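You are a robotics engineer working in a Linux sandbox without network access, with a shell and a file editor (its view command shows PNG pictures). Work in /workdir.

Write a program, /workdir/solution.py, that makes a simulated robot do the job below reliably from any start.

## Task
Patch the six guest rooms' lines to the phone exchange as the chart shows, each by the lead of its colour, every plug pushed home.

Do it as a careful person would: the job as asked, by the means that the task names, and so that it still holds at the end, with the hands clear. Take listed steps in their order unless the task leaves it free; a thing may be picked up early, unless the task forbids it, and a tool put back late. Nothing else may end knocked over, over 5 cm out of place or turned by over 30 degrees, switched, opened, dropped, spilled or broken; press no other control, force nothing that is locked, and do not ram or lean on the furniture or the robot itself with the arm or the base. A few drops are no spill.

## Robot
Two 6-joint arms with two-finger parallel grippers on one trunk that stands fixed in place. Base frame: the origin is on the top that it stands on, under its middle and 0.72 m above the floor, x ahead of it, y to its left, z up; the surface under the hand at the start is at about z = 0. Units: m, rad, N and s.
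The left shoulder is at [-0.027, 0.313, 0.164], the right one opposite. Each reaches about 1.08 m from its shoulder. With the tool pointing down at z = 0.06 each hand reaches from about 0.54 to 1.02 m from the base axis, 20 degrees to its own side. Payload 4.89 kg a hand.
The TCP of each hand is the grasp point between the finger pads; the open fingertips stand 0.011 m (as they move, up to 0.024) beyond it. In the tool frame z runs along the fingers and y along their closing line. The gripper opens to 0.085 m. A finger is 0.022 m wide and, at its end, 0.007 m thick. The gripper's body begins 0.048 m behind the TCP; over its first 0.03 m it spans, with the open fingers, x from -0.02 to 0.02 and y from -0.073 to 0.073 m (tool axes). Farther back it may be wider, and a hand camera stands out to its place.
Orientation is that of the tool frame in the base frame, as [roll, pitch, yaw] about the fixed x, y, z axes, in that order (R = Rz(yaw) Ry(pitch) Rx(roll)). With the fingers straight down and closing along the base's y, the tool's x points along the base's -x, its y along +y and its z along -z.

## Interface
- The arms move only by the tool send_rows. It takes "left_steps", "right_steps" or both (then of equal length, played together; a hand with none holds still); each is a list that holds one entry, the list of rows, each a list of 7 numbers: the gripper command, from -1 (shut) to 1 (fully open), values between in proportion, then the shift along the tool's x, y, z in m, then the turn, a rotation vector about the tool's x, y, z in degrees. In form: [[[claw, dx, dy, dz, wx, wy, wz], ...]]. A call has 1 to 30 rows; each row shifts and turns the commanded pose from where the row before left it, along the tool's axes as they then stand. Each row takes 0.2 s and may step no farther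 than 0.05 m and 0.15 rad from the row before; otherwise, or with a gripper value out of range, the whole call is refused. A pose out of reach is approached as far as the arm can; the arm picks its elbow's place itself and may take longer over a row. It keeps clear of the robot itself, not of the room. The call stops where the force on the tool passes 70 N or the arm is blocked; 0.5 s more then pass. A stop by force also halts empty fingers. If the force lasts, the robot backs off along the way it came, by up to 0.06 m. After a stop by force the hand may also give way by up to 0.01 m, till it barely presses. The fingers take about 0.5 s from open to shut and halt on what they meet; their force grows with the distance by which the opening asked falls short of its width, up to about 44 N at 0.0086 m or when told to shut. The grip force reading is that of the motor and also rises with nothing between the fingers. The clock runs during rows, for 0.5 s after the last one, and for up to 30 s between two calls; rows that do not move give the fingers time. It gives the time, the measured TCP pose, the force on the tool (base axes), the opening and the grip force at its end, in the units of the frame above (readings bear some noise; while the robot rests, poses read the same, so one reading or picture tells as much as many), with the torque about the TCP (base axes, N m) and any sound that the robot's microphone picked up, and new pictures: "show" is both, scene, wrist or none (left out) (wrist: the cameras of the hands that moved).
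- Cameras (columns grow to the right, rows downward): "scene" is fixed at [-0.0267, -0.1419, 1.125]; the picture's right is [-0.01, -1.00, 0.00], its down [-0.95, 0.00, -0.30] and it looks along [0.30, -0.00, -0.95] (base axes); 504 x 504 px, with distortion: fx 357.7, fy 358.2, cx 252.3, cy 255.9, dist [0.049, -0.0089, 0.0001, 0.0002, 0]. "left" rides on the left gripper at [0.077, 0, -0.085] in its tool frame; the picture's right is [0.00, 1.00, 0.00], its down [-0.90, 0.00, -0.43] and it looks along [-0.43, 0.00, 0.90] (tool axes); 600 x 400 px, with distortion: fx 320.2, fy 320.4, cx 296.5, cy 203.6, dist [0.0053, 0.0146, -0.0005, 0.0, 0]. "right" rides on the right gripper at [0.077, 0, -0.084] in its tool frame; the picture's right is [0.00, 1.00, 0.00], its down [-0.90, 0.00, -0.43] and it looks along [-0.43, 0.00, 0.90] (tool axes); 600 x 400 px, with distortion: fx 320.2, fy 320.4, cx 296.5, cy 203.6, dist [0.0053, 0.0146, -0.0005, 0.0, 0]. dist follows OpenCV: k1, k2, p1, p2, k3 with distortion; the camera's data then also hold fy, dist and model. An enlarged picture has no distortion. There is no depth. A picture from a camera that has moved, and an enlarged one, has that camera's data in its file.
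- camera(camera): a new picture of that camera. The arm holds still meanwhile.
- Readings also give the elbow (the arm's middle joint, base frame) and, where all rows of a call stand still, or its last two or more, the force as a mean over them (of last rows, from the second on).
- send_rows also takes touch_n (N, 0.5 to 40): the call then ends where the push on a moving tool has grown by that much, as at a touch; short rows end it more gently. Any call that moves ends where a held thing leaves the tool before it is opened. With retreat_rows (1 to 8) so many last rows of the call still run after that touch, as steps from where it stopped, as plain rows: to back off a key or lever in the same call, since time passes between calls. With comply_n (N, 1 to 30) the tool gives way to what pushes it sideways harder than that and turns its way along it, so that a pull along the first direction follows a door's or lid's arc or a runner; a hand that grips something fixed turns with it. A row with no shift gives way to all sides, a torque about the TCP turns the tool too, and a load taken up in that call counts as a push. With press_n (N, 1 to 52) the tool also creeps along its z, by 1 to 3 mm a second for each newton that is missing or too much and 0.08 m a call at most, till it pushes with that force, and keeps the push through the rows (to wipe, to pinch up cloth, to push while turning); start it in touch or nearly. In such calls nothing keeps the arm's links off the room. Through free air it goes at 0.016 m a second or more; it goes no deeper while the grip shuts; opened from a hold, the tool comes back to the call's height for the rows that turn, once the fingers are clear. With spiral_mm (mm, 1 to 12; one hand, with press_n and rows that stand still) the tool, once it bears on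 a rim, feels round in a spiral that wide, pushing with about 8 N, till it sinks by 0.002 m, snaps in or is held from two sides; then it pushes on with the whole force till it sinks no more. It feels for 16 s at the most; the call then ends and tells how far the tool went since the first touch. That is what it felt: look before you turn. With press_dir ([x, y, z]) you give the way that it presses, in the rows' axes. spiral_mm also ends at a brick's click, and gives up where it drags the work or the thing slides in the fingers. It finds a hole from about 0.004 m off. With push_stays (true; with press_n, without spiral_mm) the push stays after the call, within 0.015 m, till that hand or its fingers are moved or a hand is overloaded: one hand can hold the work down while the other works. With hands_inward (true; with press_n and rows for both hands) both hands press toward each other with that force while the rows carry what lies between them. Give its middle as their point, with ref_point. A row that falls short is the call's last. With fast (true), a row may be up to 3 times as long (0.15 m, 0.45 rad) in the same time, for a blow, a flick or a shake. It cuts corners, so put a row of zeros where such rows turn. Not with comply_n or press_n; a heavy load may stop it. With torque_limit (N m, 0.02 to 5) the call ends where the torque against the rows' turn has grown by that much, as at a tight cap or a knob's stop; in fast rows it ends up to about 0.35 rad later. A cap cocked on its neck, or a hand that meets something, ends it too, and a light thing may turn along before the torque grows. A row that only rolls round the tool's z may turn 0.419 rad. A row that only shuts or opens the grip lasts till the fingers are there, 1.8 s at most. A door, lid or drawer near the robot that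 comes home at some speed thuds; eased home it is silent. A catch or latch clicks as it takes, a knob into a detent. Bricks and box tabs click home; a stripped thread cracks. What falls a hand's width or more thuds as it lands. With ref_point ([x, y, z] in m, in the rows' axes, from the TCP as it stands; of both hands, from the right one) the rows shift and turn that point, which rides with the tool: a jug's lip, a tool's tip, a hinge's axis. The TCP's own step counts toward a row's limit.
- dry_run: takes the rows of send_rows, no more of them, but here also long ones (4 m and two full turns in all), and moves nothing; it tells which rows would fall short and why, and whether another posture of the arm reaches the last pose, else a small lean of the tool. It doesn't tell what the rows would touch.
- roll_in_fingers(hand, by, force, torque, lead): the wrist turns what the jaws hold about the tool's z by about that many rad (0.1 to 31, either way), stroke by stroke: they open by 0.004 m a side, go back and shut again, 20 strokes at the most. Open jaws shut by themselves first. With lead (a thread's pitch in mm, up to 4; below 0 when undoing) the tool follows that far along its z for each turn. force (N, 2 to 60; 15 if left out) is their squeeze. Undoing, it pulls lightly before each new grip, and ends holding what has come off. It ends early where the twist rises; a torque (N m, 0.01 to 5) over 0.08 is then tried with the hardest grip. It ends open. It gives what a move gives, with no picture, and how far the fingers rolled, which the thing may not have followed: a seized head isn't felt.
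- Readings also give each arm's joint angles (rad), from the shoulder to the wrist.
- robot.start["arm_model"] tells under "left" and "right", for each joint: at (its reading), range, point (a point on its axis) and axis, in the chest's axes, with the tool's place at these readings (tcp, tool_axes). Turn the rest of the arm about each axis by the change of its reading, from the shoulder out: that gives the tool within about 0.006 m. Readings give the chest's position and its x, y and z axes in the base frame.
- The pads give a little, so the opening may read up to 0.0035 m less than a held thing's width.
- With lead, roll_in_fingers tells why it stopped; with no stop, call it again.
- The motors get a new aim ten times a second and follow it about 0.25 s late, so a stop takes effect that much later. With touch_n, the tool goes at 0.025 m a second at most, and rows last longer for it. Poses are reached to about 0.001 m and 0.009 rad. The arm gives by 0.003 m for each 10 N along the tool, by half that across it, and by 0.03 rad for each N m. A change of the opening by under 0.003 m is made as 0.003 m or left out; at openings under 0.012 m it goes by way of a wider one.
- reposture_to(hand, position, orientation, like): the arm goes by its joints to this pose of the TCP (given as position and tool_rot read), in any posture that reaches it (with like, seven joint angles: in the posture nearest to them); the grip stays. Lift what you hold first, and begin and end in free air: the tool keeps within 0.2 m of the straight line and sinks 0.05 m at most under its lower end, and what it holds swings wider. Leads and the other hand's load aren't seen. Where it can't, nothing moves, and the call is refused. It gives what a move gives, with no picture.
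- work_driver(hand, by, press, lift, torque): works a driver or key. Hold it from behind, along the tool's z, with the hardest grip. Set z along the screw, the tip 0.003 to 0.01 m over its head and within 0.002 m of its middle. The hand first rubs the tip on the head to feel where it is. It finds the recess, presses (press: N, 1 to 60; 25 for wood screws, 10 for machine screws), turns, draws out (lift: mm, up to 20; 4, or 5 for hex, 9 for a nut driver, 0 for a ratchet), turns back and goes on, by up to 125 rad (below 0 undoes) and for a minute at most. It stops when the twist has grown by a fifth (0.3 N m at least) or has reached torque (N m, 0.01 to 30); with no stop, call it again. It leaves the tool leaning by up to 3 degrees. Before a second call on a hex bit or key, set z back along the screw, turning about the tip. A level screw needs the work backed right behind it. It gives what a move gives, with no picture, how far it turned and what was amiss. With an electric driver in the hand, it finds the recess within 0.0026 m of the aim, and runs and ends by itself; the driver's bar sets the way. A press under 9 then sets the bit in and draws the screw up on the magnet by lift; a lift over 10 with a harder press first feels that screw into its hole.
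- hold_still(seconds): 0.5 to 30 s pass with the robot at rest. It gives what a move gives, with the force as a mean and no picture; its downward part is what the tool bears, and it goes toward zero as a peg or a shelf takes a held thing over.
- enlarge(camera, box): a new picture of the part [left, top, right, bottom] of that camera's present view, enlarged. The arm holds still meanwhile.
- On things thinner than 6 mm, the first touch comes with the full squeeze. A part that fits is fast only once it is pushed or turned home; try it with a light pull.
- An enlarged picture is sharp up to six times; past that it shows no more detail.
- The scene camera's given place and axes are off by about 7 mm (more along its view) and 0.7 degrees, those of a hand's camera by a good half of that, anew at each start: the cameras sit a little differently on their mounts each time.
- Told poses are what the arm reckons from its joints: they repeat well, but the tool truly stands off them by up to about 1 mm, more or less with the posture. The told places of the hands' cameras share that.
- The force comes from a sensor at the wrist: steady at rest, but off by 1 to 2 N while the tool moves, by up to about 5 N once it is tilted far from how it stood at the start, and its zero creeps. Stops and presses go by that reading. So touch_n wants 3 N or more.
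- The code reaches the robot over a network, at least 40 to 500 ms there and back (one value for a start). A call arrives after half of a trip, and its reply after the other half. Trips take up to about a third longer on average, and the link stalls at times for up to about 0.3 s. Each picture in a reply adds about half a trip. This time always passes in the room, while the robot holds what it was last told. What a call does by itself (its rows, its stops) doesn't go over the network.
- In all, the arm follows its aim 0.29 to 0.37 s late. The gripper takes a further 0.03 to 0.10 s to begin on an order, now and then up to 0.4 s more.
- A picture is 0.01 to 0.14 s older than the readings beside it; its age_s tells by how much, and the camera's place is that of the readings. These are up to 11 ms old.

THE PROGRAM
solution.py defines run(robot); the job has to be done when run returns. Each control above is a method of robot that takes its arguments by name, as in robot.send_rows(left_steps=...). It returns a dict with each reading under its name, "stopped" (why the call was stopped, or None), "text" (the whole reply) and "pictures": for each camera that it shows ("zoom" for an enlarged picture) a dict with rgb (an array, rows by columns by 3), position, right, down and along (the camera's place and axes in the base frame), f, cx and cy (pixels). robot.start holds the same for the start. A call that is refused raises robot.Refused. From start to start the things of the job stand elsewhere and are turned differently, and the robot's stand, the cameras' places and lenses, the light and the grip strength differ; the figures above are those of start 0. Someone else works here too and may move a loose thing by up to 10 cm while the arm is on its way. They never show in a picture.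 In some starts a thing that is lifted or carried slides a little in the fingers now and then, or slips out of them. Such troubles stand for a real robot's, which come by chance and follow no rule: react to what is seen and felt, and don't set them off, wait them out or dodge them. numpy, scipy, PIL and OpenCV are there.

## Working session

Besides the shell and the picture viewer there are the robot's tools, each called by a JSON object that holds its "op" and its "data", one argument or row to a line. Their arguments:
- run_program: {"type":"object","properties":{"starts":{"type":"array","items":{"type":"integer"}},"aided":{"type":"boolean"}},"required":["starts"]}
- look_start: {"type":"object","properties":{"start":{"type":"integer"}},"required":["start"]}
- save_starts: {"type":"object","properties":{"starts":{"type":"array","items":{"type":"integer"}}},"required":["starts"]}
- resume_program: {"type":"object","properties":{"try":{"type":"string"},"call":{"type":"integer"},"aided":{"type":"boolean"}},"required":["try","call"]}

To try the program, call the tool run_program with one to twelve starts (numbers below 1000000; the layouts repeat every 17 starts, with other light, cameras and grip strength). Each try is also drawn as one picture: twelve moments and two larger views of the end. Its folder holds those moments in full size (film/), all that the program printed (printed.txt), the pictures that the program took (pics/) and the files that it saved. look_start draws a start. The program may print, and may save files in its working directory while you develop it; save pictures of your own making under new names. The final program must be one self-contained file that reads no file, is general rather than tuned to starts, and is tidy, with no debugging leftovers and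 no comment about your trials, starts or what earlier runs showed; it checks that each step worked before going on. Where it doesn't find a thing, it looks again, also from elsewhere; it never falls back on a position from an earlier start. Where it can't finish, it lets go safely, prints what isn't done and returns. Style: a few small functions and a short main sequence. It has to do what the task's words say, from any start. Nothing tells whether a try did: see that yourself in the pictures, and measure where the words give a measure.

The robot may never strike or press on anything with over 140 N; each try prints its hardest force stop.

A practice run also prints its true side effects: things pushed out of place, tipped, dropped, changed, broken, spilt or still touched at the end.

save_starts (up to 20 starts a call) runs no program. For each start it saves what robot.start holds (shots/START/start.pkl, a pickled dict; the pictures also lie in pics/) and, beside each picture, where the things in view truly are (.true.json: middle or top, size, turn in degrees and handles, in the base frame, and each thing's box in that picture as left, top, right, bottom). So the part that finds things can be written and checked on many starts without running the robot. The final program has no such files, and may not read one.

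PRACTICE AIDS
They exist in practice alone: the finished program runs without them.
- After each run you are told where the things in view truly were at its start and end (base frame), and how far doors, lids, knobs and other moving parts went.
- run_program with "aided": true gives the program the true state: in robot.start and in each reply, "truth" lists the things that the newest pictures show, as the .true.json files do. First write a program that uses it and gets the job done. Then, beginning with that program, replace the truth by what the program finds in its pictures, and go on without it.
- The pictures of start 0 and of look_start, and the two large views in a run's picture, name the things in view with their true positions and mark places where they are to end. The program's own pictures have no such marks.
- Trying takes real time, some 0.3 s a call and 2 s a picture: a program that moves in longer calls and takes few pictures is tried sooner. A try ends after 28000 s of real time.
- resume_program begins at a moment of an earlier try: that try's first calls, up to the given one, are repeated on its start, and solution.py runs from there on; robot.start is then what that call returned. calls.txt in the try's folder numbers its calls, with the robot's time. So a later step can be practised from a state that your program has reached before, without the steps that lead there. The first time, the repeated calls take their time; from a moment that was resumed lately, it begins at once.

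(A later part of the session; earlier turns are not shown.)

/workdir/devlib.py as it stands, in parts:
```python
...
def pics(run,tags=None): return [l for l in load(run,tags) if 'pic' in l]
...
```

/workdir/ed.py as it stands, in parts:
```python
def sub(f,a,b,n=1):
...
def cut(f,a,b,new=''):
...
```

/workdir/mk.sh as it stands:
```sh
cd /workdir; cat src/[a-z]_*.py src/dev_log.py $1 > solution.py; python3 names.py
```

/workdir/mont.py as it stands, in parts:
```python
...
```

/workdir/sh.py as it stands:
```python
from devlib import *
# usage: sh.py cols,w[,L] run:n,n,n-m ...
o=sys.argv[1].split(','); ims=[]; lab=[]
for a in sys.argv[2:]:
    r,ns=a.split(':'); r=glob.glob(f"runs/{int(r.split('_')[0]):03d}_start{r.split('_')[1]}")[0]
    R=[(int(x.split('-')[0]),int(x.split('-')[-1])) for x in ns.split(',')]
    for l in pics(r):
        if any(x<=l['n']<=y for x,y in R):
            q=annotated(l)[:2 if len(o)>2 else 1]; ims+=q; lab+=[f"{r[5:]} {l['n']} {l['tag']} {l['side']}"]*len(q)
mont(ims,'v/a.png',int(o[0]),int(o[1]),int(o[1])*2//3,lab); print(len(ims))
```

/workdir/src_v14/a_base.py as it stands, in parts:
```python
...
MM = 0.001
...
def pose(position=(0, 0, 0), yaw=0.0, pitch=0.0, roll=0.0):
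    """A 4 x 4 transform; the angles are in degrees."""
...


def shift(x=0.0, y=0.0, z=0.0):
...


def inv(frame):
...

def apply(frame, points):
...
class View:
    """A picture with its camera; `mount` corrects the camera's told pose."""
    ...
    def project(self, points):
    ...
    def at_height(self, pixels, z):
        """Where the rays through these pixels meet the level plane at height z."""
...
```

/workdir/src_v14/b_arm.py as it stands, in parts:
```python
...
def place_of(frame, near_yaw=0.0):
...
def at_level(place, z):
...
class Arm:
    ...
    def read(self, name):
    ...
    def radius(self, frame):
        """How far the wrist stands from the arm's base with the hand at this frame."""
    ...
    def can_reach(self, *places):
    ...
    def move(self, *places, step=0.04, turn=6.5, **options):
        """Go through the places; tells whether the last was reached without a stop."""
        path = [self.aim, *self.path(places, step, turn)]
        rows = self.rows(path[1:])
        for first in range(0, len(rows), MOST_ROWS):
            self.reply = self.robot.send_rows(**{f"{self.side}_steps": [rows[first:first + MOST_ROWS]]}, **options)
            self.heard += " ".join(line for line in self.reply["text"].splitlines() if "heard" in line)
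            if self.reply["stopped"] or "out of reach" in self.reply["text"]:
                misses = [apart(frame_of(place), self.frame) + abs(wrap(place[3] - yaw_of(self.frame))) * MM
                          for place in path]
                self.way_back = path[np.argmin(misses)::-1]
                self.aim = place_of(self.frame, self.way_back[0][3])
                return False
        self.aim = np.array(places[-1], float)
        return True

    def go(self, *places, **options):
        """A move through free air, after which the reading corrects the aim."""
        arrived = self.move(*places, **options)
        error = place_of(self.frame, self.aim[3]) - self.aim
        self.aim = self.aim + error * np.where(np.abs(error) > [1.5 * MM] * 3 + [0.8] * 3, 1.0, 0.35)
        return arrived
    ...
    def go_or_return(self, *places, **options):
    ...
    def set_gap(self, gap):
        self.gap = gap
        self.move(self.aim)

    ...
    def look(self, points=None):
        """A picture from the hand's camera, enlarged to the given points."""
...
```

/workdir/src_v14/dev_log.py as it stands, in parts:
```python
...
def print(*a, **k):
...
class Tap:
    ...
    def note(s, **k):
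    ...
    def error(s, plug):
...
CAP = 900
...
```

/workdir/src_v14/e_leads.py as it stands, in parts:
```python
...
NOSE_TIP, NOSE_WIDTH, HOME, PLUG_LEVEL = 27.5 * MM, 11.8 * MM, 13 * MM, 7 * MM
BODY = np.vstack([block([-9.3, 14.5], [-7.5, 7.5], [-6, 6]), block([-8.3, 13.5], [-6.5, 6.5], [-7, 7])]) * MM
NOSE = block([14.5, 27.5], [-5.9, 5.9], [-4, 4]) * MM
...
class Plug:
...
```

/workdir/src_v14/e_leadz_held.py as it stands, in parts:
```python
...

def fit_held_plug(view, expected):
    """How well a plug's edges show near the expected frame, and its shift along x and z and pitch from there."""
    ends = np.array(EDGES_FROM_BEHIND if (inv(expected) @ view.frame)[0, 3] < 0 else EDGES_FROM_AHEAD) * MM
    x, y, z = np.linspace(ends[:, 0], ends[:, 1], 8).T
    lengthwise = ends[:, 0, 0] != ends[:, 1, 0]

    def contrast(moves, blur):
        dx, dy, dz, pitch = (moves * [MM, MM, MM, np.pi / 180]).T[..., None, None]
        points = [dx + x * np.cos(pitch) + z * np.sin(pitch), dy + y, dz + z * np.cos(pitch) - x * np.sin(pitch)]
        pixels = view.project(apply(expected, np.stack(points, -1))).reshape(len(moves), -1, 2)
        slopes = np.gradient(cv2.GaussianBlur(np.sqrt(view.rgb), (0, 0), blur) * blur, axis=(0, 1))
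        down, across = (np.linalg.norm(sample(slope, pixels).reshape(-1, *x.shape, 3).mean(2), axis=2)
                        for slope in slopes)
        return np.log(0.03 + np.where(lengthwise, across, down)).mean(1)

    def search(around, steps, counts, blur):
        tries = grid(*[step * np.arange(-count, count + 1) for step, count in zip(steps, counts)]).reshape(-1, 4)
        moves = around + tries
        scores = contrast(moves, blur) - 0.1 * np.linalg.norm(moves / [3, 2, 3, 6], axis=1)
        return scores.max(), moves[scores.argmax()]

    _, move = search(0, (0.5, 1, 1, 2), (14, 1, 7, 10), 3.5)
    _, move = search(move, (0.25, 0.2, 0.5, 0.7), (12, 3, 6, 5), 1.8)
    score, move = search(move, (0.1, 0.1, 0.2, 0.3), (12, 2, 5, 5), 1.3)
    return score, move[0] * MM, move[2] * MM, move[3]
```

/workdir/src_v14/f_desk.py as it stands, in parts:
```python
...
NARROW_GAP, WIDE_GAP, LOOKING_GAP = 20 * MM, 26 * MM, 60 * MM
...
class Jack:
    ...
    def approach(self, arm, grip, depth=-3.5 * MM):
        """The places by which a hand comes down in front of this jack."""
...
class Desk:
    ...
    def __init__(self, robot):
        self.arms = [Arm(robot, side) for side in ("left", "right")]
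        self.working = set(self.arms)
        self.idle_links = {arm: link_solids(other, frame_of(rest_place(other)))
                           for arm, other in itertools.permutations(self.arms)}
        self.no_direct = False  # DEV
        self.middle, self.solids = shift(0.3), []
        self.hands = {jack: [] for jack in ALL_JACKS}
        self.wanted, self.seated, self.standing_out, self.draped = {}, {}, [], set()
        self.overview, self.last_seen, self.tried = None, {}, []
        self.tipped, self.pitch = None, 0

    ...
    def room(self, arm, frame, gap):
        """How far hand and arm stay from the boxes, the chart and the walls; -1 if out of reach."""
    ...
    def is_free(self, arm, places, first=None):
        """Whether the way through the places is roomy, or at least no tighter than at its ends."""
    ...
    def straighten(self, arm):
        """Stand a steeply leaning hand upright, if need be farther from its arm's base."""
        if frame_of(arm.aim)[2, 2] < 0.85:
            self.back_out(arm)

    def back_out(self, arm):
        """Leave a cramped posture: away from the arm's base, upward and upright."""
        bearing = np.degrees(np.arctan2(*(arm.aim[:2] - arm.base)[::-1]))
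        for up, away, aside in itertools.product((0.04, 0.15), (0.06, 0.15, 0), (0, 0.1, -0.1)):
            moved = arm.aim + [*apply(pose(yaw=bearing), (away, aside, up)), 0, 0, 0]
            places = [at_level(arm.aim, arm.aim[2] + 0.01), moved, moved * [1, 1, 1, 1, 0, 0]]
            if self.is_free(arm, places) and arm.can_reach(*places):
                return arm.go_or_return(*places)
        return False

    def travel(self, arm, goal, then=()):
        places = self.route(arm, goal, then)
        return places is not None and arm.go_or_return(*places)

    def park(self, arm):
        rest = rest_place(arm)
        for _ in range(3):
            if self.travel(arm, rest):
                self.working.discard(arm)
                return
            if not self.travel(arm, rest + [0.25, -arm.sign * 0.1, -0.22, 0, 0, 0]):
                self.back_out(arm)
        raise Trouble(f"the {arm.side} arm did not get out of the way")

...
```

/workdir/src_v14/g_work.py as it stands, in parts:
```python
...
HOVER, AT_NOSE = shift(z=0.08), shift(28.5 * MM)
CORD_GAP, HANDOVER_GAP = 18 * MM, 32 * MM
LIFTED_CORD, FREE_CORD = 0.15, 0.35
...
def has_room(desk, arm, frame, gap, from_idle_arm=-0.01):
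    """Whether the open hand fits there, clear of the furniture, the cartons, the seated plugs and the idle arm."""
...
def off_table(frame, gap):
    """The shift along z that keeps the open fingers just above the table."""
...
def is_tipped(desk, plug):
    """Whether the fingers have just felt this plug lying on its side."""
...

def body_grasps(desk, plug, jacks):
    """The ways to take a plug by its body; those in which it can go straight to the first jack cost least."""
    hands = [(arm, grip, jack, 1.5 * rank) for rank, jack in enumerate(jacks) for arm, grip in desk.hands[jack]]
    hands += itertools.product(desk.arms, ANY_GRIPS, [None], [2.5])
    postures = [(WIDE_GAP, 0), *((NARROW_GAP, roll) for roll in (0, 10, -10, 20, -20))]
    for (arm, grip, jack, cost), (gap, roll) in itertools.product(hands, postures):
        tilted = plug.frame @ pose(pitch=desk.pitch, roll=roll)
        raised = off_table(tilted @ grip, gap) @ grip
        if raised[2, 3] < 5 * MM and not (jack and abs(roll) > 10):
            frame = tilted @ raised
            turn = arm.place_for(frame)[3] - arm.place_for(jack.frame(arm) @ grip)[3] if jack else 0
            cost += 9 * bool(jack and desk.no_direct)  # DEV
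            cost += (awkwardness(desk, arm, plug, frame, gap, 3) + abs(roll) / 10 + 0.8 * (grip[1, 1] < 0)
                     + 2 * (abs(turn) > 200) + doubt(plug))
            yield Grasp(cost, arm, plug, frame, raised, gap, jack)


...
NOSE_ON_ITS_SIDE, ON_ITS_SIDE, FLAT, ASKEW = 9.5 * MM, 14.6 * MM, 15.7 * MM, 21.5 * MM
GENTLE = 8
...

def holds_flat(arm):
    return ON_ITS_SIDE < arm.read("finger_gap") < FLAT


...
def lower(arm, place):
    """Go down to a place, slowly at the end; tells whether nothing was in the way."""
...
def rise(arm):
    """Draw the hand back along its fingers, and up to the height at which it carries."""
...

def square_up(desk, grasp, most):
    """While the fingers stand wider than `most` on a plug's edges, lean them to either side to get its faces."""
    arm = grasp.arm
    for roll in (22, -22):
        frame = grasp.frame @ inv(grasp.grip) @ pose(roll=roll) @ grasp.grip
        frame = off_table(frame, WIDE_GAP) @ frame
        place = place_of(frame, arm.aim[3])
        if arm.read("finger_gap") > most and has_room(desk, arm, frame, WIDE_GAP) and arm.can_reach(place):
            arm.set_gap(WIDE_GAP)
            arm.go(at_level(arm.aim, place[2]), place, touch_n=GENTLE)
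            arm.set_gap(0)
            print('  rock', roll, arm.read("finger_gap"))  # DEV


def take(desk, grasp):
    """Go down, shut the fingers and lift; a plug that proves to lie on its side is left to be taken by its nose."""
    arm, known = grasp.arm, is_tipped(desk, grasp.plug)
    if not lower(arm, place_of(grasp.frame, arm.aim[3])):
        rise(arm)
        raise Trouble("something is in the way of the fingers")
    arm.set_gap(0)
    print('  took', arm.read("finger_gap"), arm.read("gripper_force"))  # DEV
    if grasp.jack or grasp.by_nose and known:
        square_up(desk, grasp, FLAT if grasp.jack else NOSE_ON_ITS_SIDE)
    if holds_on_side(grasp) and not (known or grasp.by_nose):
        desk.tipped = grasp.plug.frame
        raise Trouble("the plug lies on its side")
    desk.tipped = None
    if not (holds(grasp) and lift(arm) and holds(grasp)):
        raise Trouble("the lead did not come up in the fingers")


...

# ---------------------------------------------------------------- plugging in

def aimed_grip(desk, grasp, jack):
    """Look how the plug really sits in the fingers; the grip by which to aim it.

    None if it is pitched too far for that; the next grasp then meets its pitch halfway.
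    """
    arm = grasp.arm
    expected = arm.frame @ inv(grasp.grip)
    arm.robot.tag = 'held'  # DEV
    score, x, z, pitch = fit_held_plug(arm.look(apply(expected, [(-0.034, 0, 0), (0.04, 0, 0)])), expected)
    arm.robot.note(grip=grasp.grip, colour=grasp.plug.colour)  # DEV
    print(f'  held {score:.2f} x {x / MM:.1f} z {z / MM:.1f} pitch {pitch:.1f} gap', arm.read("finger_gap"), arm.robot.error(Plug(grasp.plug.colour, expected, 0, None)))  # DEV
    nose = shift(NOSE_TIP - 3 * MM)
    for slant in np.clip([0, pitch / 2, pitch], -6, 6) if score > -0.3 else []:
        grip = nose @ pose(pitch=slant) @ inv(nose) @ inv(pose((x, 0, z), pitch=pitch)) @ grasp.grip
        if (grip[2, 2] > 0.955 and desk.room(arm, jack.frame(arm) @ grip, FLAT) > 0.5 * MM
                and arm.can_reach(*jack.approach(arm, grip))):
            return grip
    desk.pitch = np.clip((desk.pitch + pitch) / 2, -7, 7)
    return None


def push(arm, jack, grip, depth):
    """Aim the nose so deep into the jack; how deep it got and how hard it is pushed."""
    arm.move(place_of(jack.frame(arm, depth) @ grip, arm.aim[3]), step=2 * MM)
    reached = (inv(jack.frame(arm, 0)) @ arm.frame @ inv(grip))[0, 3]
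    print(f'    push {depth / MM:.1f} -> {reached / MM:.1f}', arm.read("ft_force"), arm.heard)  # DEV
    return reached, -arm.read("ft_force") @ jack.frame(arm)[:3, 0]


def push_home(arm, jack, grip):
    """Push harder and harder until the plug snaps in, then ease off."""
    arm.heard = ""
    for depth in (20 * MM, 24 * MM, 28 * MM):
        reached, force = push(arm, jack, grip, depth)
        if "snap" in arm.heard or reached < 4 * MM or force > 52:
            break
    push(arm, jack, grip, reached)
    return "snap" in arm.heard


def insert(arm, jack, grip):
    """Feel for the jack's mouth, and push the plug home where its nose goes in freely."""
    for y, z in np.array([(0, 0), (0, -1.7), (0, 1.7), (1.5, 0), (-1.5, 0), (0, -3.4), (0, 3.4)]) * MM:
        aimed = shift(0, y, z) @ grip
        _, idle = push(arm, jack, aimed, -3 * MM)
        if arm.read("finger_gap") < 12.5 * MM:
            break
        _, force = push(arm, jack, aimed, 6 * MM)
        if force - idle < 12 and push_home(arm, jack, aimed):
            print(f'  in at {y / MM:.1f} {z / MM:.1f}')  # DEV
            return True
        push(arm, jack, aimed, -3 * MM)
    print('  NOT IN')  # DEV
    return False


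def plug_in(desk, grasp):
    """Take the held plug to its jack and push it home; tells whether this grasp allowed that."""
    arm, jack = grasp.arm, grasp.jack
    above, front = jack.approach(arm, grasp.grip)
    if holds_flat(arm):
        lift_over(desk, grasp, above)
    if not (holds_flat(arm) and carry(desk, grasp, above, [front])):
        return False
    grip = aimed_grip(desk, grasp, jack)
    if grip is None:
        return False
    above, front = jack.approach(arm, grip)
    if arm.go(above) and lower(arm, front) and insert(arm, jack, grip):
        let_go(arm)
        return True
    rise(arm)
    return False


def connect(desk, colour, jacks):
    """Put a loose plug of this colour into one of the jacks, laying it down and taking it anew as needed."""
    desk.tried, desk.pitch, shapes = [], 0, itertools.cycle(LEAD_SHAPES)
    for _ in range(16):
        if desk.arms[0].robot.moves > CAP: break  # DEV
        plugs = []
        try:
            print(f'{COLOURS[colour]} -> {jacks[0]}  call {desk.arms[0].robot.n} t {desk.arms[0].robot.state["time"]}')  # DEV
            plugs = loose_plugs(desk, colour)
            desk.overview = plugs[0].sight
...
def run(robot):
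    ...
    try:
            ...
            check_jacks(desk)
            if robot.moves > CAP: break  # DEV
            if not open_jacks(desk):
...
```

```bash
cd /workdir && grep -h "push [0-9]" runs/0*/out.txt | awk '{print $2}' | sort | uniq -c | sort -rn | head -20; grep -l "push \(8\|9\|10\|11\|12\)\.0" runs/0*/out.txt | head; grep -h -A3 "push -3.0" runs/044_start349/out.txt | head -24; python3 - <<'E'
import re,glob,numpy as np
R=[]
for f in sorted(glob.glob('/workdir/runs/0[2-4]*/out.txt')):
    for m in re.finditer(r'push (2\d).0 -> (\S+) \[\s*(\S+).*?\](.*)',open(f).read()):
        R.append((float(m.group(1)),float(m.group(2)),-float(m.group(3)),'snap' in m.group(4)))
R=np.array(R); 
for d in (20,24,28):
    for s in (0,1):
        q=R[(R[:,0]==d)&(R[:,3]==s)]
        if len(q): print(d,s,len(q),np.percentile(q[:,1],[0,5,50,95,100]),np.percentile(q[:,2],[0,5,50,95,100]))
E
```

```text
   1745 6.0
   1702 20.0
    148 12.8
    147 12.7
    139 13.0
    138 12.9
    128 12.5
    124 12.6
    118 12.4
    114 13.1
    101 12.3
    100 24.0
     87 28.0
     78 13.2
     67 12.2
     62 13.3
     54 13.4
     52 12.1
     37 12.0
     22 11.9
runs/015_start0/out.txt
runs/015_start2/out.txt
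runs/015_start3/out.txt
runs/016_start15/out.txt
runs/016_start16/out.txt
runs/018_start26/out.txt
runs/023_start34/out.txt
runs/023_start41/out.txt
runs/023_start43/out.txt
runs/023_start45/out.txt
    push -3.0 -> -3.4 [-0.4  1.  -0.3] 
    push 6.0 -> 4.9 [-3.3 -0.4 -0.6] 
    push 20.0 -> 12.9 [-21.2   0.    2. ] heard: snap
    push 12.9 -> 13.0 [-1.1  0.8 -1.2] heard: snap
--
    push -3.0 -> -3.1 [-0.1  0.5 -0.5] heard: snap
    push 6.0 -> 5.1 [-3.6  1.  -0.1] heard: snap
    push 20.0 -> 12.5 [-20.    3.6   1.5] heard: snap
    push 12.5 -> 12.4 [-0.6  0.4 -1.1] heard: snap
--
    push -3.0 -> -3.4 [-0.3  0.7 -0.5] heard: snap
    push 6.0 -> 5.5 [-3.9  0.3 -0.5] heard: snap
    push 20.0 -> 13.0 [-21.9   0.1   1.7] heard: snap
    push 13.0 -> 12.9 [-1.3  0.3 -1.6] heard: snap
--
    push -3.0 -> -2.8 [-0.2  0.7 -1.3] heard: snap
    push 6.0 -> 4.5 [-3.8  0.7  0. ] heard: snap
    push 20.0 -> 12.7 [-20.8   0.5   2.1] heard: snap
    push 12.7 -> 12.7 [-1.3  0.2 -1.2] heard: snap
--
    push -3.0 -> -3.1 [ 0.   0.6 -1. ] heard: snap
    push 6.0 -> 4.2 [-4.8  0.5 -2.8] heard: snap
    push 20.0 -> 13.3 [-20.2  -1.1   2.4] heard: snap
    push 13.3 -> 13.4 [-0.6  0.8 -1.8] heard: snap
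20 0 77 [ 3.9   8.46 12.9  18.94 19.7 ] [ 0.    2.84 21.6  32.42 52.5 ]
20 1 1351 [10.  12.  12.7 13.4 14.7] [13.9  17.8  22.5  26.35 30.2 ]
24 0 67 [ 4.3  10.02 14.4  19.35 21.  ] [11.3  14.22 29.6  42.9  64.3 ]
24 1 9 [12.2  12.44 13.5  16.8  17.2 ] [19.   20.72 25.4  34.1  35.7 ]
28 0 66 [ 4.    11.525 15.65  19.525 21.   ] [ 3.7  25.05 32.55 55.05 56.6 ]
28 1 1 [17.5 17.5 17.5 17.5 17.5] [30.7 30.7 30.7 30.7 30.7]
```

```bash
cd /workdir && grep -h "push " runs/015_start[023]/out.txt | head -40; grep -l -i "snap" runs/00*/out.txt runs/01[0-4]*/out.txt runs/00*/printed.txt 2>/dev/null | head
```

```text
    push -3.0 -> -3.5 [0. 0. 1.] 
    push 6.0 -> 5.3 [-3.1 -0.1  0.9] 
    push 20.0 -> 12.0 [-29.6  -1.5   8.9] heard: snap
    push 12.0 -> 12.0 [-0.9  0.3  0. ] heard: snap
    push -3.0 -> -3.0 [-0.5  0.2  1.3] heard: snap
    push 6.0 -> 3.4 [-5.9  0.1  2.2] heard: snap
    push 20.0 -> 12.2 [-23.5   0.5   5.9] heard: snap
    push 12.2 -> 12.2 [-0.9  0.5  0.4] heard: snap
    push -3.0 -> -3.2 [0.  0.2 1.3] heard: snap
    push 6.0 -> 3.9 [-5.8  0.3  3.2] heard: snap
    push 20.0 -> 12.4 [-25.7   0.8  10.5] heard: snap
    push 12.4 -> 12.3 [-0.8  0.7  0.5] heard: snap
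    push -3.0 -> -3.0 [-0.1  0.5  1.4] heard: snap
    push 6.0 -> 4.3 [-4.3  0.7 -0.2] heard: snap
    push 20.0 -> 13.3 [-19.4   1.    1.2] heard: snap
    push 13.3 -> 13.3 [-0.6  1.1 -2.5] heard: snap
    push -3.0 -> -3.4 [0.1 0.1 0.8] heard: snap
    push 6.0 -> 4.9 [-3.8  0.3  0.9] heard: snap
    push 20.0 -> 12.3 [-25.4  -1.6   7.9] heard: snap
    push 12.3 -> 12.3 [-0.8  0.  -0.1] heard: snap
    push -3.0 -> -3.4 [0.2 0.9 0.9] heard: snap
    push 6.0 -> 5.0 [-3.6  1.1  2.1] heard: snap
    push 20.0 -> 13.1 [-21.    0.3   5. ] heard: snap
    push 13.1 -> 13.1 [-0.3  0.3  0.8] heard: snap
    push -3.0 -> -2.9 [-0.5  0.3  1.4] 
    push 6.0 -> 4.3 [-5.1  0.7  1. ] 
    push 20.0 -> 13.5 [-21.4   1.    4.2] heard: snap
    push 13.5 -> 13.6 [-0.7  0.6  0.7] heard: snap
    push -3.0 -> -3.9 [0.2 0.2 1.4] heard: snap
    push 6.0 -> 3.6 [-5.3  0.3  2. ] heard: snap
    push 20.0 -> 12.6 [-18.7   2.7   3.3] heard: snap
    push 12.6 -> 12.6 [-0.6  0.   0.9] heard: snap
    push -3.0 -> -3.5 [ 0.3 -0.1  0.6] heard: snap
    push 6.0 -> 5.5 [-2.9 -0.2 -2.3] heard: snap
    push 20.0 -> 12.9 [-21.6   0.2   1.8] heard: snap
    push 12.9 -> 12.8 [-2.   0.2  0. ] heard: snap
    push -3.0 -> -3.4 [-0.6  0.   1.9] heard: snap
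    push 6.0 -> 4.8 [-4.1  0.2  1.7] heard: snap
    push 20.0 -> 12.7 [-20.8  -1.3   3.9] heard: snap
    push 12.7 -> 12.7 [-0.1 -3.5  0.6] heard: snap
runs/011_start0/out.txt
runs/011_start11/out.txt
runs/011_start3/out.txt
runs/004_start0/printed.txt
runs/005_start0/printed.txt
```

```bash
cd /workdir && grep -n -i -B14 -A2 "snap" runs/004_start0/printed.txt | cut -c1-200 | head -50;  grep -n -i -B6 -A1 "snap" runs/011_start3/out.txt | cut -c1-200 | head -30
```

```text
1-dict_keys(['stopped', 'text', 'time', 'left_position', 'left_tool_rot', 'left_ft_force', 'left_wrist_torque', 'left_finger_gap', 'left_gripper_force', 'left_joint angles', 'left_elbow', 'right_posit
2-t=86.2 (2.3s) left [0.273, 0.0216, 0.0494] [-3.138, 0.002, -3.136] F[-0.5, -0.5, -0.2] T[0.05, -0.07, -0.01] gap 0.0147 gf 44.1 stop=None ["left joints allow a turn about the tool's z of: [3.84, -2.
3-t=87.3 (1.6s) left [0.2751, 0.0213, 0.0492] [-3.138, 0.002, -3.136] F[-0.4, 0.1, -0.2] T[-0.03, -0.05, -0.02] gap 0.0147 gf 43.6 stop=None ["left joints allow a turn about the tool's z of: [3.84, -2
4-t=88.4 (1.9s) left [0.2769, 0.0214, 0.0492] [-3.138, 0.002, -3.136] F[-0.4, 0.1, -0.1] T[-0.02, -0.05, -0.02] gap 0.0147 gf 43.3 stop=None ["left joints allow a turn about the tool's z of: [3.84, -2
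5-t=89.5 (1.9s) left [0.2789, 0.0215, 0.0487] [-3.138, 0.0, -3.136] F[-0.4, -0.8, -1.8] T[0.05, 0.03, -0.01] gap 0.0147 gf 44.3 stop=None ["left joints allow a turn about the tool's z of: [3.84, -2.26
6-t=90.6 (1.6s) left [0.2801, 0.0215, 0.0485] [-3.138, -0.003, -3.136] F[-3.2, -0.4, -2.1] T[0.04, 0.04, -0.01] gap 0.0147 gf 43.6 stop=None ["left joints allow a turn about the tool's z of: [3.84, -2
7-t=91.7 (1.6s) left [0.2815, 0.0212, 0.0486] [-3.138, -0.005, -3.136] F[-5.7, -0.6, -1.9] T[0.04, 0.13, -0.02] gap 0.0147 gf 43.7 stop=None ["left joints allow a turn about the tool's z of: [3.84, -2
8-t=92.8 (1.8s) left [0.2838, 0.0214, 0.0487] [-3.138, -0.005, -3.136] F[-5.3, -0.7, -2.0] T[0.02, 0.12, -0.01] gap 0.0147 gf 43.7 stop=None ["left joints allow a turn about the tool's z of: [3.665, -
9-t=93.9 (1.7s) left [0.2845, 0.0213, 0.0485] [-3.138, -0.007, -3.136] F[-8.4, -1.0, -1.3] T[0.04, 0.11, -0.02] gap 0.0147 gf 43.6 stop=None ["left joints allow a turn about the tool's z of: [3.665, -
10-t=95.0 (1.5s) left [0.2856, 0.0215, 0.0486] [-3.138, -0.011, -3.138] F[-12.7, -1.9, 0.0] T[0.08, 0.16, -0.05] gap 0.0147 gf 44.1 stop=None ["left joints allow a turn about the tool's z of: [3.665, 
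11-t=96.1 (1.7s) left [0.2869, 0.0216, 0.0483] [-3.138, -0.013, -3.138] F[-13.1, -2.3, -0.5] T[0.06, 0.17, -0.04] gap 0.0147 gf 44.0 stop=None ["left joints allow a turn about the tool's z of: [3.665,
12:t=97.2 (2.4s) left [0.2899, 0.0215, 0.0485] [-3.138, -0.009, -3.138] F[-10.2, -2.1, -0.3] T[0.09, 0.12, -0.04] gap 0.0147 gf 43.5 stop=None ["left joints allow a turn about the tool's z of: [3.665,
13-t=98.3 (1.8s) left [0.2905, 0.0216, 0.0486] [-3.138, -0.013, -3.14] F[-16.2, -2.0, 1.1] T[0.05, 0.13, -0.07] gap 0.0147 gf 43.7 stop=None ["left joints allow a turn about the tool's z of: [3.665, -
14-t=99.5 (2.1s) left [0.2905, 0.0216, 0.0486] [-3.138, -0.014, -3.142] F[-23.1, -2.4, 2.1] T[0.07, 0.11, -0.09] gap 0.0147 gf 43.5 stop=None ["left joints allow a turn about the tool's z of: [3.665, 
34-TROUBLE white lead to exchange F: the plug is no longer there
35-yellow -> room 112  call 175 t 239.5
36-  grasp left 0.0 score 0.87 [0.3005 0.6298 0.007  2.     0.     0.    ] 0.03 err [-1.5 -0.1  0.   1. ]
37-  took True 0.0151 28.4
38-    push [0. 0.] -3.0 -> -3.0 [-0.2  0.8 -0.7] 
39-    push [0. 0.] 6.0 -> 4.7 [-4.3 -1.1  0.7] 
40:    push [0. 0.] 20.0 -> 12.5 [-26.    0.9   6.2] heard: snap
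41:    push [0. 0.] 12.5 -> 12.4 [ 0.6  0.3 -3.6] heard: snap
42-yellow -> exchange A  call 231 t 294.6
--
47-    push [0. 0.] -3.0 -> -2.2 [ 0.3  0.7 -0.3] 
48-    push [0. 2.] -3.0 -> -2.2 [ 0.   0.9 -0.5] 
49-    push [0. 2.] 6.0 -> 0.2 [-18.4   0.8   4.2] 
50-    push [0. 2.] -3.0 -> -2.3 [ 0.6  0.9 -0.6] 
51-    push [ 0. -2.] -3.0 -> -2.4 [0.2 0.9 0.3] 
52-    push [ 0. -2.] 6.0 -> 4.2 [-7.  -3.7 -2.8] 
53:    push [ 0. -2.] 20.0 -> 13.8 [-20.1  -3.5   1.1] heard: snap
54:    push [ 0. -2.] 13.8 -> 13.9 [-1.2 -2.2 -2.9] heard: snap
55-blue -> room 114  call 259 t 343.7
56-  grasp left 0.0 score 0.86 [0.5166 0.4388 0.007  6.     0.     0.    ] 0.03 err [-1.3  1.4  0.   0. ]
57-  took True 0.0148 29.0
58-    push [0. 0.] -3.0 -> -2.8 [ 0.3  0.3 -0.4] 
59-    push [0. 0.] 6.0 -> 4.2 [-6.5 -1.1  2.3] 
60:    push [0. 0.] 20.0 -> 13.2 [-22.3   0.9   6.4] heard: snap
61:    push [0. 0.] 13.2 -> 13.3 [-0.7  0.1 -0.8] heard: snap
62-blue -> exchange C  call 281 t 381.7
--
79-TROUBLE green lead to exchange E: the fingers did not shut on the plug alone
80-green -> room 113  call 329 t 461.1
81-  grasp right 0.87 score 0.86 [  0.3737  -0.1246   0.0073 -24.       0.      10.    ] 0.019 err [-0.5 -0.4  0.   0. ]
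```

```bash
cd /workdir && cat ed.py; cat > e11.py <<'E'
from ed import *
sub('e_leadz_held','''    _, move = search(0, (0.5, 1, 1, 2), (14, 1, 7, 10), 3.5)
''','''    _, move = max((search(guess, (0.5, 1, 1, 2), (14, 1, 7, 10), 3.5) for guess in (LYING_FLAT, ON_ITS_NOSE)),
                  key=lambda item: item[0])
''')
sub('e_leadz_held','''

def fit_held_plug''','''
# How a plug comes to sit in the fingers, as x, y and z in mm and its pitch.
LYING_FLAT, ON_ITS_NOSE = (0, 0, 0, 0), (6, 0, 8, 20)


def fit_held_plug''')
E
PYTHONPATH=. python3 e11.py; cat > t41.py <<'E'
from devlib import *
from multiprocessing import Pool
def f(r):
    T=re.findall(r'held (\S+) x (\S+) z (\S+) pitch (\S+)',open(r+'/out.txt').read()); o=[]
    for l,t in zip(pics(r,'held'),T):
        t0=time.process_time(); s,x,z,p=fit_held_plug(View(l['pic'],l['mount']),l['hand']@inv(l['grip']))
        if abs(p-float(t[3]))>0.5 or abs(z/MM-float(t[2]))>.5: o.append(f"{r} {l['n']} {t} -> {s:.2f} {x/MM:.1f} {z/MM:.1f} {p:.1f}  {time.process_time()-t0:.1f}s")
    return o
cv2.setNumThreads(1)
with Pool(4) as P:
    for o in P.map(f,sorted(glob.glob('runs/04[34]_*'))):
        for q in o: print(q)
E
nproc; time python3 t41.py
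```

```text
def sub(f,a,b,n=1):
    f=f if '/' in f or f.endswith('.py') else __import__('glob').glob(f'/workdir/src/{f}*.py')[0]
    s=open(f).read(); assert a in s,(f,a); open(f,'w').write(s.replace(a,b,n))
def cut(f,a,b,new=''):
    f=__import__('glob').glob(f'/workdir/src/{f}*.py')[0]; s=open(f).read(); i=s.index(a); j=s.index(b,i); open(f,'w').write(s[:i]+new+s[j:])
2
runs/044_start385 724 ('-0.87', '7.7', '10.0', '17.6') -> -0.36 8.6 12.9 23.4  0.9s
runs/044_start385 800 ('-0.72', '1.8', '-6.2', '3.0') -> -0.46 9.3 11.0 19.6  0.9s
runs/044_start385 825 ('-0.60', '8.6', '9.6', '20.6') -> -0.53 9.1 11.4 25.0  0.9s
runs/044_start385 891 ('-0.67', '8.1', '-0.3', '-2.0') -> -0.25 8.3 10.5 20.9  0.9s
runs/044_start385 932 ('-0.90', '7.9', '10.5', '22.2') -> -0.86 7.6 10.8 25.2  0.9s
runs/044_start385 960 ('-0.51', '8.3', '10.6', '20.8') -> -0.45 8.7 12.0 24.5  0.9s
runs/044_start385 1066 ('-0.48', '8.9', '10.8', '20.0') -> -0.39 9.3 12.4 23.7  0.8s
runs/044_start385 1094 ('-1.16', '5.8', '8.8', '13.0') -> -0.60 9.4 13.0 24.8  0.8s
runs/044_start385 1170 ('-1.43', '-2.0', '4.4', '-6.6') -> -1.06 12.5 13.9 22.8  0.8s
runs/044_start385 1193 ('-0.65', '8.0', '9.5', '24.3') -> -0.58 8.7 11.3 27.9  0.8s
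runs/044_start385 1220 ('-0.96', '8.5', '5.8', '7.7') -> -0.33 9.1 12.4 22.4  0.8s
runs/044_start385 1269 ('-0.76', '8.4', '-0.1', '-2.4') -> -0.24 8.2 10.0 19.8  0.8s
runs/044_start385 1292 ('-1.41', '0.0', '6.3', '-10.0') -> -1.10 7.2 10.2 24.9  0.8s
runs/044_start385 1315 ('-1.12', '2.0', '-2.5', '0.8') -> -0.45 6.2 10.3 34.7  0.8s
runs/044_start385 1340 ('-0.58', '7.1', '9.3', '25.0') -> -0.50 7.6 11.0 29.8  0.8s
runs/044_start385 1389 ('-0.61', '9.1', '10.6', '20.1') -> -0.56 9.6 12.2 24.0  0.8s
runs/044_start385 1457 ('-0.56', '8.1', '9.5', '25.0') -> -0.47 8.8 11.7 31.0  0.8s
runs/044_start385 1480 ('-1.53', '0.0', '6.0', '-1.3') -> -0.73 9.8 12.7 26.4  0.9s
runs/044_start385 1509 ('-1.51', '6.0', '9.5', '21.9') -> -0.57 10.6 14.7 37.2  0.8s
runs/044_start385 1532 ('-1.34', '-2.1', '5.1', '-8.0') -> -0.84 9.4 12.9 26.4  0.8s
runs/044_start385 1555 ('-0.70', '7.5', '10.0', '23.0') -> -0.49 8.4 12.5 29.3  0.8s
runs/044_start385 1578 ('-1.34', '4.8', '1.8', '0.0') -> -0.56 10.3 16.7 35.7  0.8s
real	2m24.249s
user	3m54.827s
sys	0m29.633s
```

```bash
cd /workdir && cat > e12.py <<'E'
from ed import *
cut('f_desk','    def back_out(self, arm):','    def travel(','''    def back_out(self, arm):
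        """Leave a cramped or an outstretched posture, upward and if possible upright."""
        bearing = np.degrees(np.arctan2(*(arm.aim[:2] - arm.base)[::-1])) + 180 * (arm.radius(arm.frame) > 0.65)
        for lean, up, away, aside in itertools.product((0, 1), (0.04, 0.15), (0.06, 0.15, 0), (0, 0.1, -0.1)):
            moved = arm.aim + [*apply(pose(yaw=bearing), (away, aside, up)), 0, 0, 0]
            places = [moved, moved * [1, 1, 1, 1, lean, lean]]
            if self.is_free(arm, places) and arm.can_reach(*places):
                return arm.go_or_return(*places)
        return False

''')
sub('f_desk','"""Stand a steeply leaning hand upright, if need be farther from its arm\'s base."""','"""Stand a steeply leaning hand upright."""')
sub('f_desk','''        for _ in range(3):
            if self.travel(arm, rest):''','''        for _ in range(4):
            if self.travel(arm, rest):''')
sub('f_desk','self.tipped, self.pitch = None, 0','self.tipped, self.pitches = None, []')
sub('g_work','18 * MM, 32 * MM','18 * MM, 50 * MM')
sub('g_work','''def body_grasps(''','''def as_propped(desk, plug):
    """The frame of a plug that its cord props up at the pitch which the last grasps have shown."""
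    frame = plug.frame @ pose(pitch=np.median([0, 0, *desk.pitches][-3:]))
    view, level = plug.sight.view, PLUG_LEVEL - apply(frame, [*BODY, *NOSE])[:, 2].min()
    frame[:3, 3] = view.at_height(view.project(frame[:3, 3]), level)
    return frame


def body_grasps(''')
sub('g_work','''    for (arm, grip, jack, cost), (gap, roll) in itertools.product(hands, postures):
        tilted = plug.frame @ pose(pitch=desk.pitch, roll=roll)
''','''    lying = as_propped(desk, plug)
    for (arm, grip, jack, cost), (gap, roll) in itertools.product(hands, postures):
        tilted = lying @ pose(roll=roll)
''')
sub('g_work','''def holds_flat(arm):
    return ON_ITS_SIDE < arm.read("finger_gap") < FLAT''','''def holds_flat(grasp):
    return ON_ITS_SIDE < grasp.arm.read("finger_gap") < FLAT''')
sub('g_work','holds_flat(arm)','holds_flat(grasp)',9)
cut('g_work','def square_up(','def take(','''def square_up(desk, grasp, is_right):
    """Lean the fingers to either side and shut them anew, until they have the right faces of a tipped plug."""
    arm = grasp.arm
    for roll in (22, -22):
        frame = grasp.frame @ inv(grasp.grip) @ pose(roll=roll) @ grasp.grip
        frame = off_table(frame, WIDE_GAP) @ frame
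        place, above = (place_of(each, arm.aim[3]) for each in (frame, frame @ HOVER))
        if not is_right(grasp) and has_room(desk, arm, frame, WIDE_GAP) and arm.can_reach(place, above):
            arm.set_gap(WIDE_GAP)
            arm.go(at_level(arm.aim, place[2]), place, touch_n=GENTLE)
            arm.set_gap(0)
            print('  rock', roll, arm.read("finger_gap"))  # DEV


''')
sub('g_work','''    if grasp.jack or grasp.by_nose and known:
        square_up(desk, grasp, FLAT if grasp.jack else NOSE_ON_ITS_SIDE)
''','''    if grasp.jack and arm.read("finger_gap") > FLAT:
        square_up(desk, grasp, holds_flat)
    elif grasp.by_nose and known:
        square_up(desk, grasp, holds_on_side)
''')
sub('g_work','''is_tipped(desk, grasp.plug)
    if not lower(''','''is_tipped(desk, grasp.plug)
    desk.pitches.append(0)
    if not lower(''')
cut('g_work','def aimed_grip(','def push(','''def measure_grip(desk, grasp):
    """Look how the plug really sits in the fingers, and correct the grasp; the fit's score and the plug's pitch."""
    arm = grasp.arm
    expected = arm.frame @ inv(grasp.grip)
    arm.robot.tag = 'held'  # DEV
    score, x, z, pitch = fit_held_plug(arm.look(apply(expected, [(-0.034, 0, 0), (0.04, 0, 0)])), expected)
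    arm.robot.note(grip=grasp.grip, colour=grasp.plug.colour)  # DEV
    print(f'  held {score:.2f} x {x / MM:.1f} z {z / MM:.1f} pitch {pitch:.1f} gap', arm.read("finger_gap"), arm.robot.error(Plug(grasp.plug.colour, expected, 0, None)))  # DEV
    grasp.grip = inv(pose((x, 0, z), pitch=pitch)) @ grasp.grip
    desk.pitches[-1] = place_of(grasp.frame @ inv(grasp.grip))[4]
    return score, pitch


def aimed_grip(desk, grasp):
    """The grip by which to aim the held plug at its jack, or None if it is pitched too far or shows too poorly.

    With each new grasp, a poorer picture will do.
    """
    arm, jack, nose = grasp.arm, grasp.jack, shift(NOSE_TIP - 3 * MM)
    score, pitch = measure_grip(desk, grasp)
    if pitch < -8 or score < -0.2 - 0.1 * len(desk.pitches):
        return None
    for slant in np.clip([0, pitch / 2, pitch], -6, 6):
        grip = nose @ pose(pitch=slant) @ inv(nose) @ grasp.grip
        if (grip[2, 2] > 0.955 and desk.room(arm, jack.frame(arm) @ grip, FLAT) > 0.5 * MM
                and arm.can_reach(*jack.approach(arm, grip))):
            return grip
    return None


''')
cut('g_work','def insert(','def plug_in(','''def find_mouth(arm, jack, grip):
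    """Feel for the jack's mouth with light pushes; the grip with which the nose has gone in, or None."""
    for y, z in np.array([(0, 0), (0, -1.7), (0, 1.7), (1.5, 0), (-1.5, 0), (0, -3.4), (0, 3.4)]) * MM:
        aimed = shift(0, y, z) @ grip
        _, idle = push(arm, jack, aimed, -3 * MM)
        if arm.read("finger_gap") < 12.5 * MM:
            break
        _, force = push(arm, jack, aimed, 6 * MM)
        if force - idle < 12 and push(arm, jack, aimed, 11 * MM)[0] > 4.5 * MM:
            print(f'  mouth {y / MM:.1f} {z / MM:.1f}')  # DEV
            return aimed
        push(arm, jack, aimed, -3 * MM)
    return None


def insert(arm, jack, grip):
    """Push the plug home from in front of its jack; if it does not snap in, draw it out again."""
    aimed = find_mouth(arm, jack, grip)
    if aimed is not None:
        if push_home(arm, jack, aimed):
            print('  in at')  # DEV
            return True
        push(arm, jack, aimed, -3 * MM)
    print('  NOT IN')  # DEV
    return False


''')
sub('g_work','''    arm.heard = ""
    for depth in (20''','''    for depth in (20''')
sub('b_arm','''        self.gap = gap
        self.move(self.aim)''','''        self.gap, self.heard = gap, ""
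        self.move(self.aim)''')
sub('g_work','aimed_grip(desk, grasp, jack)','aimed_grip(desk, grasp)')
sub('g_work','''        return True
    rise(arm)
    return False


def connect''','''        return True
    rise(arm)
    grasp.grip = MAY_HANG_LOWER @ grasp.grip
    return False


def connect''')
sub('g_work','''plugging in

''','''plugging in

# A plug that missed its jack may have turned in the fingers, so that its cord would kink on the table.
MAY_HANG_LOWER = shift(z=0.02)


''')
sub('g_work','desk.tried, desk.pitch, shapes = [], 0, ','desk.tried, desk.pitches, shapes = [], [], ')
sub('g_work','if desk.arms[0].robot.moves > CAP: break','if desk.arms[0].robot.moves > CAP or desk.arms[0].robot.n > 2 * CAP: break')
sub('g_work','if robot.moves > CAP: break','if robot.moves > CAP or robot.n > 2 * CAP: break')
E
PYTHONPATH=. python3 e12.py; grep -n "heard\|holds_flat\|desk.pitch" src/[a-g]_*.py; python3 rs.py 044_start387 443 '
desk.park(desk.arms[1]); print("parked", robot.n)
desk.last_seen[YELLOW] = np.array([0.275, 0.383, 0.007])
patch(desk, YELLOW)
finish(desk)
'
```

```text
src/b_arm.py:42:        self.heard, self.way_back = "", []
src/b_arm.py:114:            self.heard += " ".join(line for line in self.reply["text"].splitlines() if "heard" in line)
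src/b_arm.py:144:        self.gap, self.heard = gap, ""
src/g_work.py:74:    frame = plug.frame @ pose(pitch=np.median([0, 0, *desk.pitches][-3:]))
src/g_work.py:255:def holds_flat(grasp):
src/g_work.py:312:    desk.pitches.append(0)
src/g_work.py:319:        square_up(desk, grasp, holds_flat)
src/g_work.py:460:    flat = abs(arm.read("finger_gap") - NOSE_WIDTH) < 0.7 * MM if grasp.by_nose else holds_flat(grasp)
src/g_work.py:503:                if holds_flat(grasp):
src/g_work.py:560:    desk.pitches[-1] = place_of(grasp.frame @ inv(grasp.grip))[4]
src/g_work.py:571:    if pitch < -8 or score < -0.2 - 0.1 * len(desk.pitches):
src/g_work.py:585:    print(f'    push {depth / MM:.1f} -> {reached / MM:.1f}', arm.read("ft_force"), arm.heard)  # DEV
src/g_work.py:593:        if "snap" in arm.heard or reached < 4 * MM or force > 52:
src/g_work.py:596:    return "snap" in arm.heard
src/g_work.py:630:    if holds_flat(grasp):
src/g_work.py:632:    if not (holds_flat(grasp) and carry(desk, grasp, above, [front])):
src/g_work.py:648:    desk.tried, desk.pitches, shapes = [], [], itertools.cycle(LEAD_SHAPES)
unused meddle
[False, True, False, False, False, True, False, False, False, True, False, False]
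```

{"op": "resume_program", "data": {
  "try": "044_start387",
  "call": 453
}}

```text
start 387: the program ran to its end; ended at 1576 s after 232 calls; force stops 0; side effects: none; picture: runs/046_start387/film.png
truly, at the start (base frame, m): red patch lead middle [0.353, -0.294, 0.008]; red phone plug middle [0.47, -0.256, 0.007], turned -80.0 degrees; red phone plug middle [0.476, -0.29, 0.007], turned -80.0 degrees; yellow patch lead middle [0.248, 0.503, 0.003]; yellow phone plug middle [0.373, 0.488, 0.007], turned -105.0 degrees; yellow phone plug middle [0.364, 0.455, 0.007], turned -105.0 degrees; green patch lead middle [0.252, -0.291, 0.003]; blue patch lead middle [0.389, 0.316, 0.003]; blue phone plug middle [0.515, 0.319, 0.007], turned -96.0 degrees; blue phone plug middle [0.511, 0.285, 0.007], turned -96.0 degrees; white patch lead middle [0.34, -0.356, 0.003]; white phone plug middle [0.464, -0.337, 0.007], turned -89.0 degrees; white phone plug middle [0.465, -0.371, 0.007], turned -89.0 degrees; purple patch lead middle [0.218, 0.281, 0.003]; purple phone plug middle [0.339, 0.314, 0.007], turned -83.0 degrees; purple phone plug middle [0.343, 0.28, 0.007], turned -83.0 degrees
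truly, at the end (base frame, m): red patch lead middle [0.353, -0.294, 0.008]; red phone plug middle [0.47, -0.256, 0.007], turned -80.0 degrees; red phone plug middle [0.476, -0.29, 0.007], turned -80.0 degrees; yellow patch lead middle [0.201, 0.072, 0.017]; yellow phone plug middle [0.294, -0.027, 0.03], turned -90.0 degrees; yellow phone plug middle [0.294, 0.17, 0.03], turned -88.0 degrees; green patch lead middle [0.252, -0.291, 0.003]; green phone plug middle [0.377, -0.281, 0.007], turned -93.0 degrees; green phone plug middle [0.375, -0.315, 0.007], turned -93.0 degrees; blue patch lead middle [0.389, 0.306, 0.003]; blue phone plug middle [0.513, 0.32, 0.007], turned -93.0 degrees; blue phone plug middle [0.513, 0.28, 0.007], turned -97.0 degrees; white patch lead middle [0.34, -0.356, 0.003]; white phone plug middle [0.464, -0.337, 0.007], turned -89.0 degrees; white phone plug middle [0.465, -0.371, 0.007], turned -89.0 degrees; purple patch lead middle [0.189, -0.053, 0.013]
```

```bash
cd /workdir; cut -c1-170 runs/046_start387/out.txt | grep -v "^$" | grep -v "Not done"; python3 sh.py 5,390 46_387:0-2000
```

```text
parked 458
yellow -> exchange A  call 458 t 818.5
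  grasp right direct score 0.67 [-28. 379.   7.] [88.  0.  0.] 0.026000000000000002 
  took 0.0205 28.8
  rock 22 0.0139
  rock -22 0.0195
  lay 4.5 20 [189. 419.   7.] 28 TIPPED
yellow -> exchange A  call 484 t 885.1
  grasp left direct score 0.72 [136. 391.   7.] [67.  0.  0.] 0.026000000000000002 
  took 0.0205 28.9
  rock 22 0.0145
  rock -22 0.0152
  held -0.38 x -7.5 z 1.9 pitch 6.3 gap 0.0152 
  lay 3.7 0 [  4. 366.   7.] 127 TIPPED
   !! 513 ["stopped in row 21 (left hand): the force on the tool changed by as much as was asked; the commanded pose now lies on the row's line, as far along as the tool 
yellow -> exchange A  call 515 t 993.4
  grasp left direct score 0.83 [ 30. 366.   7.] [60.  0.  0.] 0.026000000000000002 
  took 0.0152 29.1
  held -0.49 x -1.2 z 5.6 pitch -7.6 gap 0.0152 
    push -3.0 -> -2.7 [ 0.4  1.3 -0.2] 
    push 6.0 -> 1.4 [-12.5   1.1   2.5] 
    push -3.0 -> -2.7 [ 0.8  1.5 -0.2] 
    push -3.0 -> -2.8 [0.2 1.6 0.3] 
    push 6.0 -> 2.1 [-10.9   1.2  -0.5] 
    push 11.0 -> 2.5 [-21.3  -0.5  -2.2] 
    push -3.0 -> -2.4 [ 1.4  1.6 -0.5] 
    push -3.0 -> -2.5 [ 1.6  1.5 -1.2] 
    push 6.0 -> 2.3 [-10.8   2.    1.8] 
    push -3.0 -> -2.5 [ 0.9  1.1 -0.3] 
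    push -3.0 -> -2.8 [ 0.8  1.2 -0.2] 
    push 6.0 -> 2.4 [-10.9   1.7   2.3] 
    push 11.0 -> 4.0 [-19.5  -0.5  -2.4] 
    push -3.0 -> -2.7 [ 0.9  1.4 -0.4] 
    push -3.0 -> -2.7 [ 0.9  1.7 -0.6] 
    push 6.0 -> 4.1 [-6.1  1.1  1.2] 
    push 11.0 -> 5.2 [-16.7  -0.9  -2.2] 
  mouth -1.5 0.0
    push 20.0 -> 10.3 [-27.7  -1.7  -6.8] 
    push 24.0 -> 10.6 [-41.2  -1.   -4.6] 
    push 28.0 -> 11.0 [-53.5   0.4  -2.4] 
    push 11.0 -> 11.1 [-1.1  1.3 -1.3] 
    push -3.0 -> -2.5 [ 1.2  1.5 -0.3] 
  NOT IN
  lay 1.3 0 [122. 526.   7.] 60 TIPPED
yellow -> exchange A  call 562 t 1140.6
  grasp left direct score 0.93 [ 90. 451.   7.] [62.  0.  0.] 0.026000000000000002 
  took 0.0149 28.5
  held -0.65 x -3.3 z 5.9 pitch -1.4 gap 0.0149 
  lay 1.3 0 [ 21. 450.   7.] 92 TIPPED
yellow -> exchange A  call 583 t 1235.6
  grasp left direct score 0.94 [ 22. 447.   7.] [75. -1. -0.] 0.026000000000000002 
  took 0.0149 28.8
  held 0.20 x -1.8 z 3.9 pitch -14.7 gap 0.0149 
  lay 4.8 20 [-50. 337.   7.] 95 TIPPED
yellow -> exchange A  call 603 t 1320.3
  grasp right direct score 0.91 [-54. 336.   7.] [62. -1. -0.] 0.026000000000000002 
  took 0.0152 28.9
  held 0.30 x -1.0 z 3.0 pitch -10.4 gap 0.0152 
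  lay 8.6 0 [179. 283.   7.] 2 TIPPED
   !! 623 ["stopped in row 18 (right hand): the force on the tool changed by as much as was asked; the commanded pose now lies on the row's line, as far along as the tool
yellow -> exchange A  call 625 t 1410.6
  grasp left direct score 0.83 [166. 275.   7.] [ 8. -1.  0.] 0.026000000000000002 
  took 0.0152 28.5
  held 0.03 x -2.6 z 3.3 pitch -3.1 gap 0.0152 
  lay 4.4 0 [ 58. 340.   7.] 48 TIPPED
yellow -> exchange A  call 648 t 1503.9
  grasp left direct score 0.85 [ 55. 333.   6.] [43. -3.  0.] 0.026000000000000002 
  took 0.0152 28.5
  held 0.31 x 0.1 z 0.9 pitch 11.3 gap 0.0152 
    push -3.0 -> -3.0 [1.  1.3 0. ] 
    push 6.0 -> 3.9 [-4.3  1.   1. ] 
    push 11.0 -> 7.7 [-8.3  1.8  1.5] 
  mouth 0.0 0.0
    push 20.0 -> 13.5 [-19.8   2.5   3.5] heard: snap
    push 13.5 -> 13.6 [ 1.   0.5 -3.1] heard: snap
  in at
25
```

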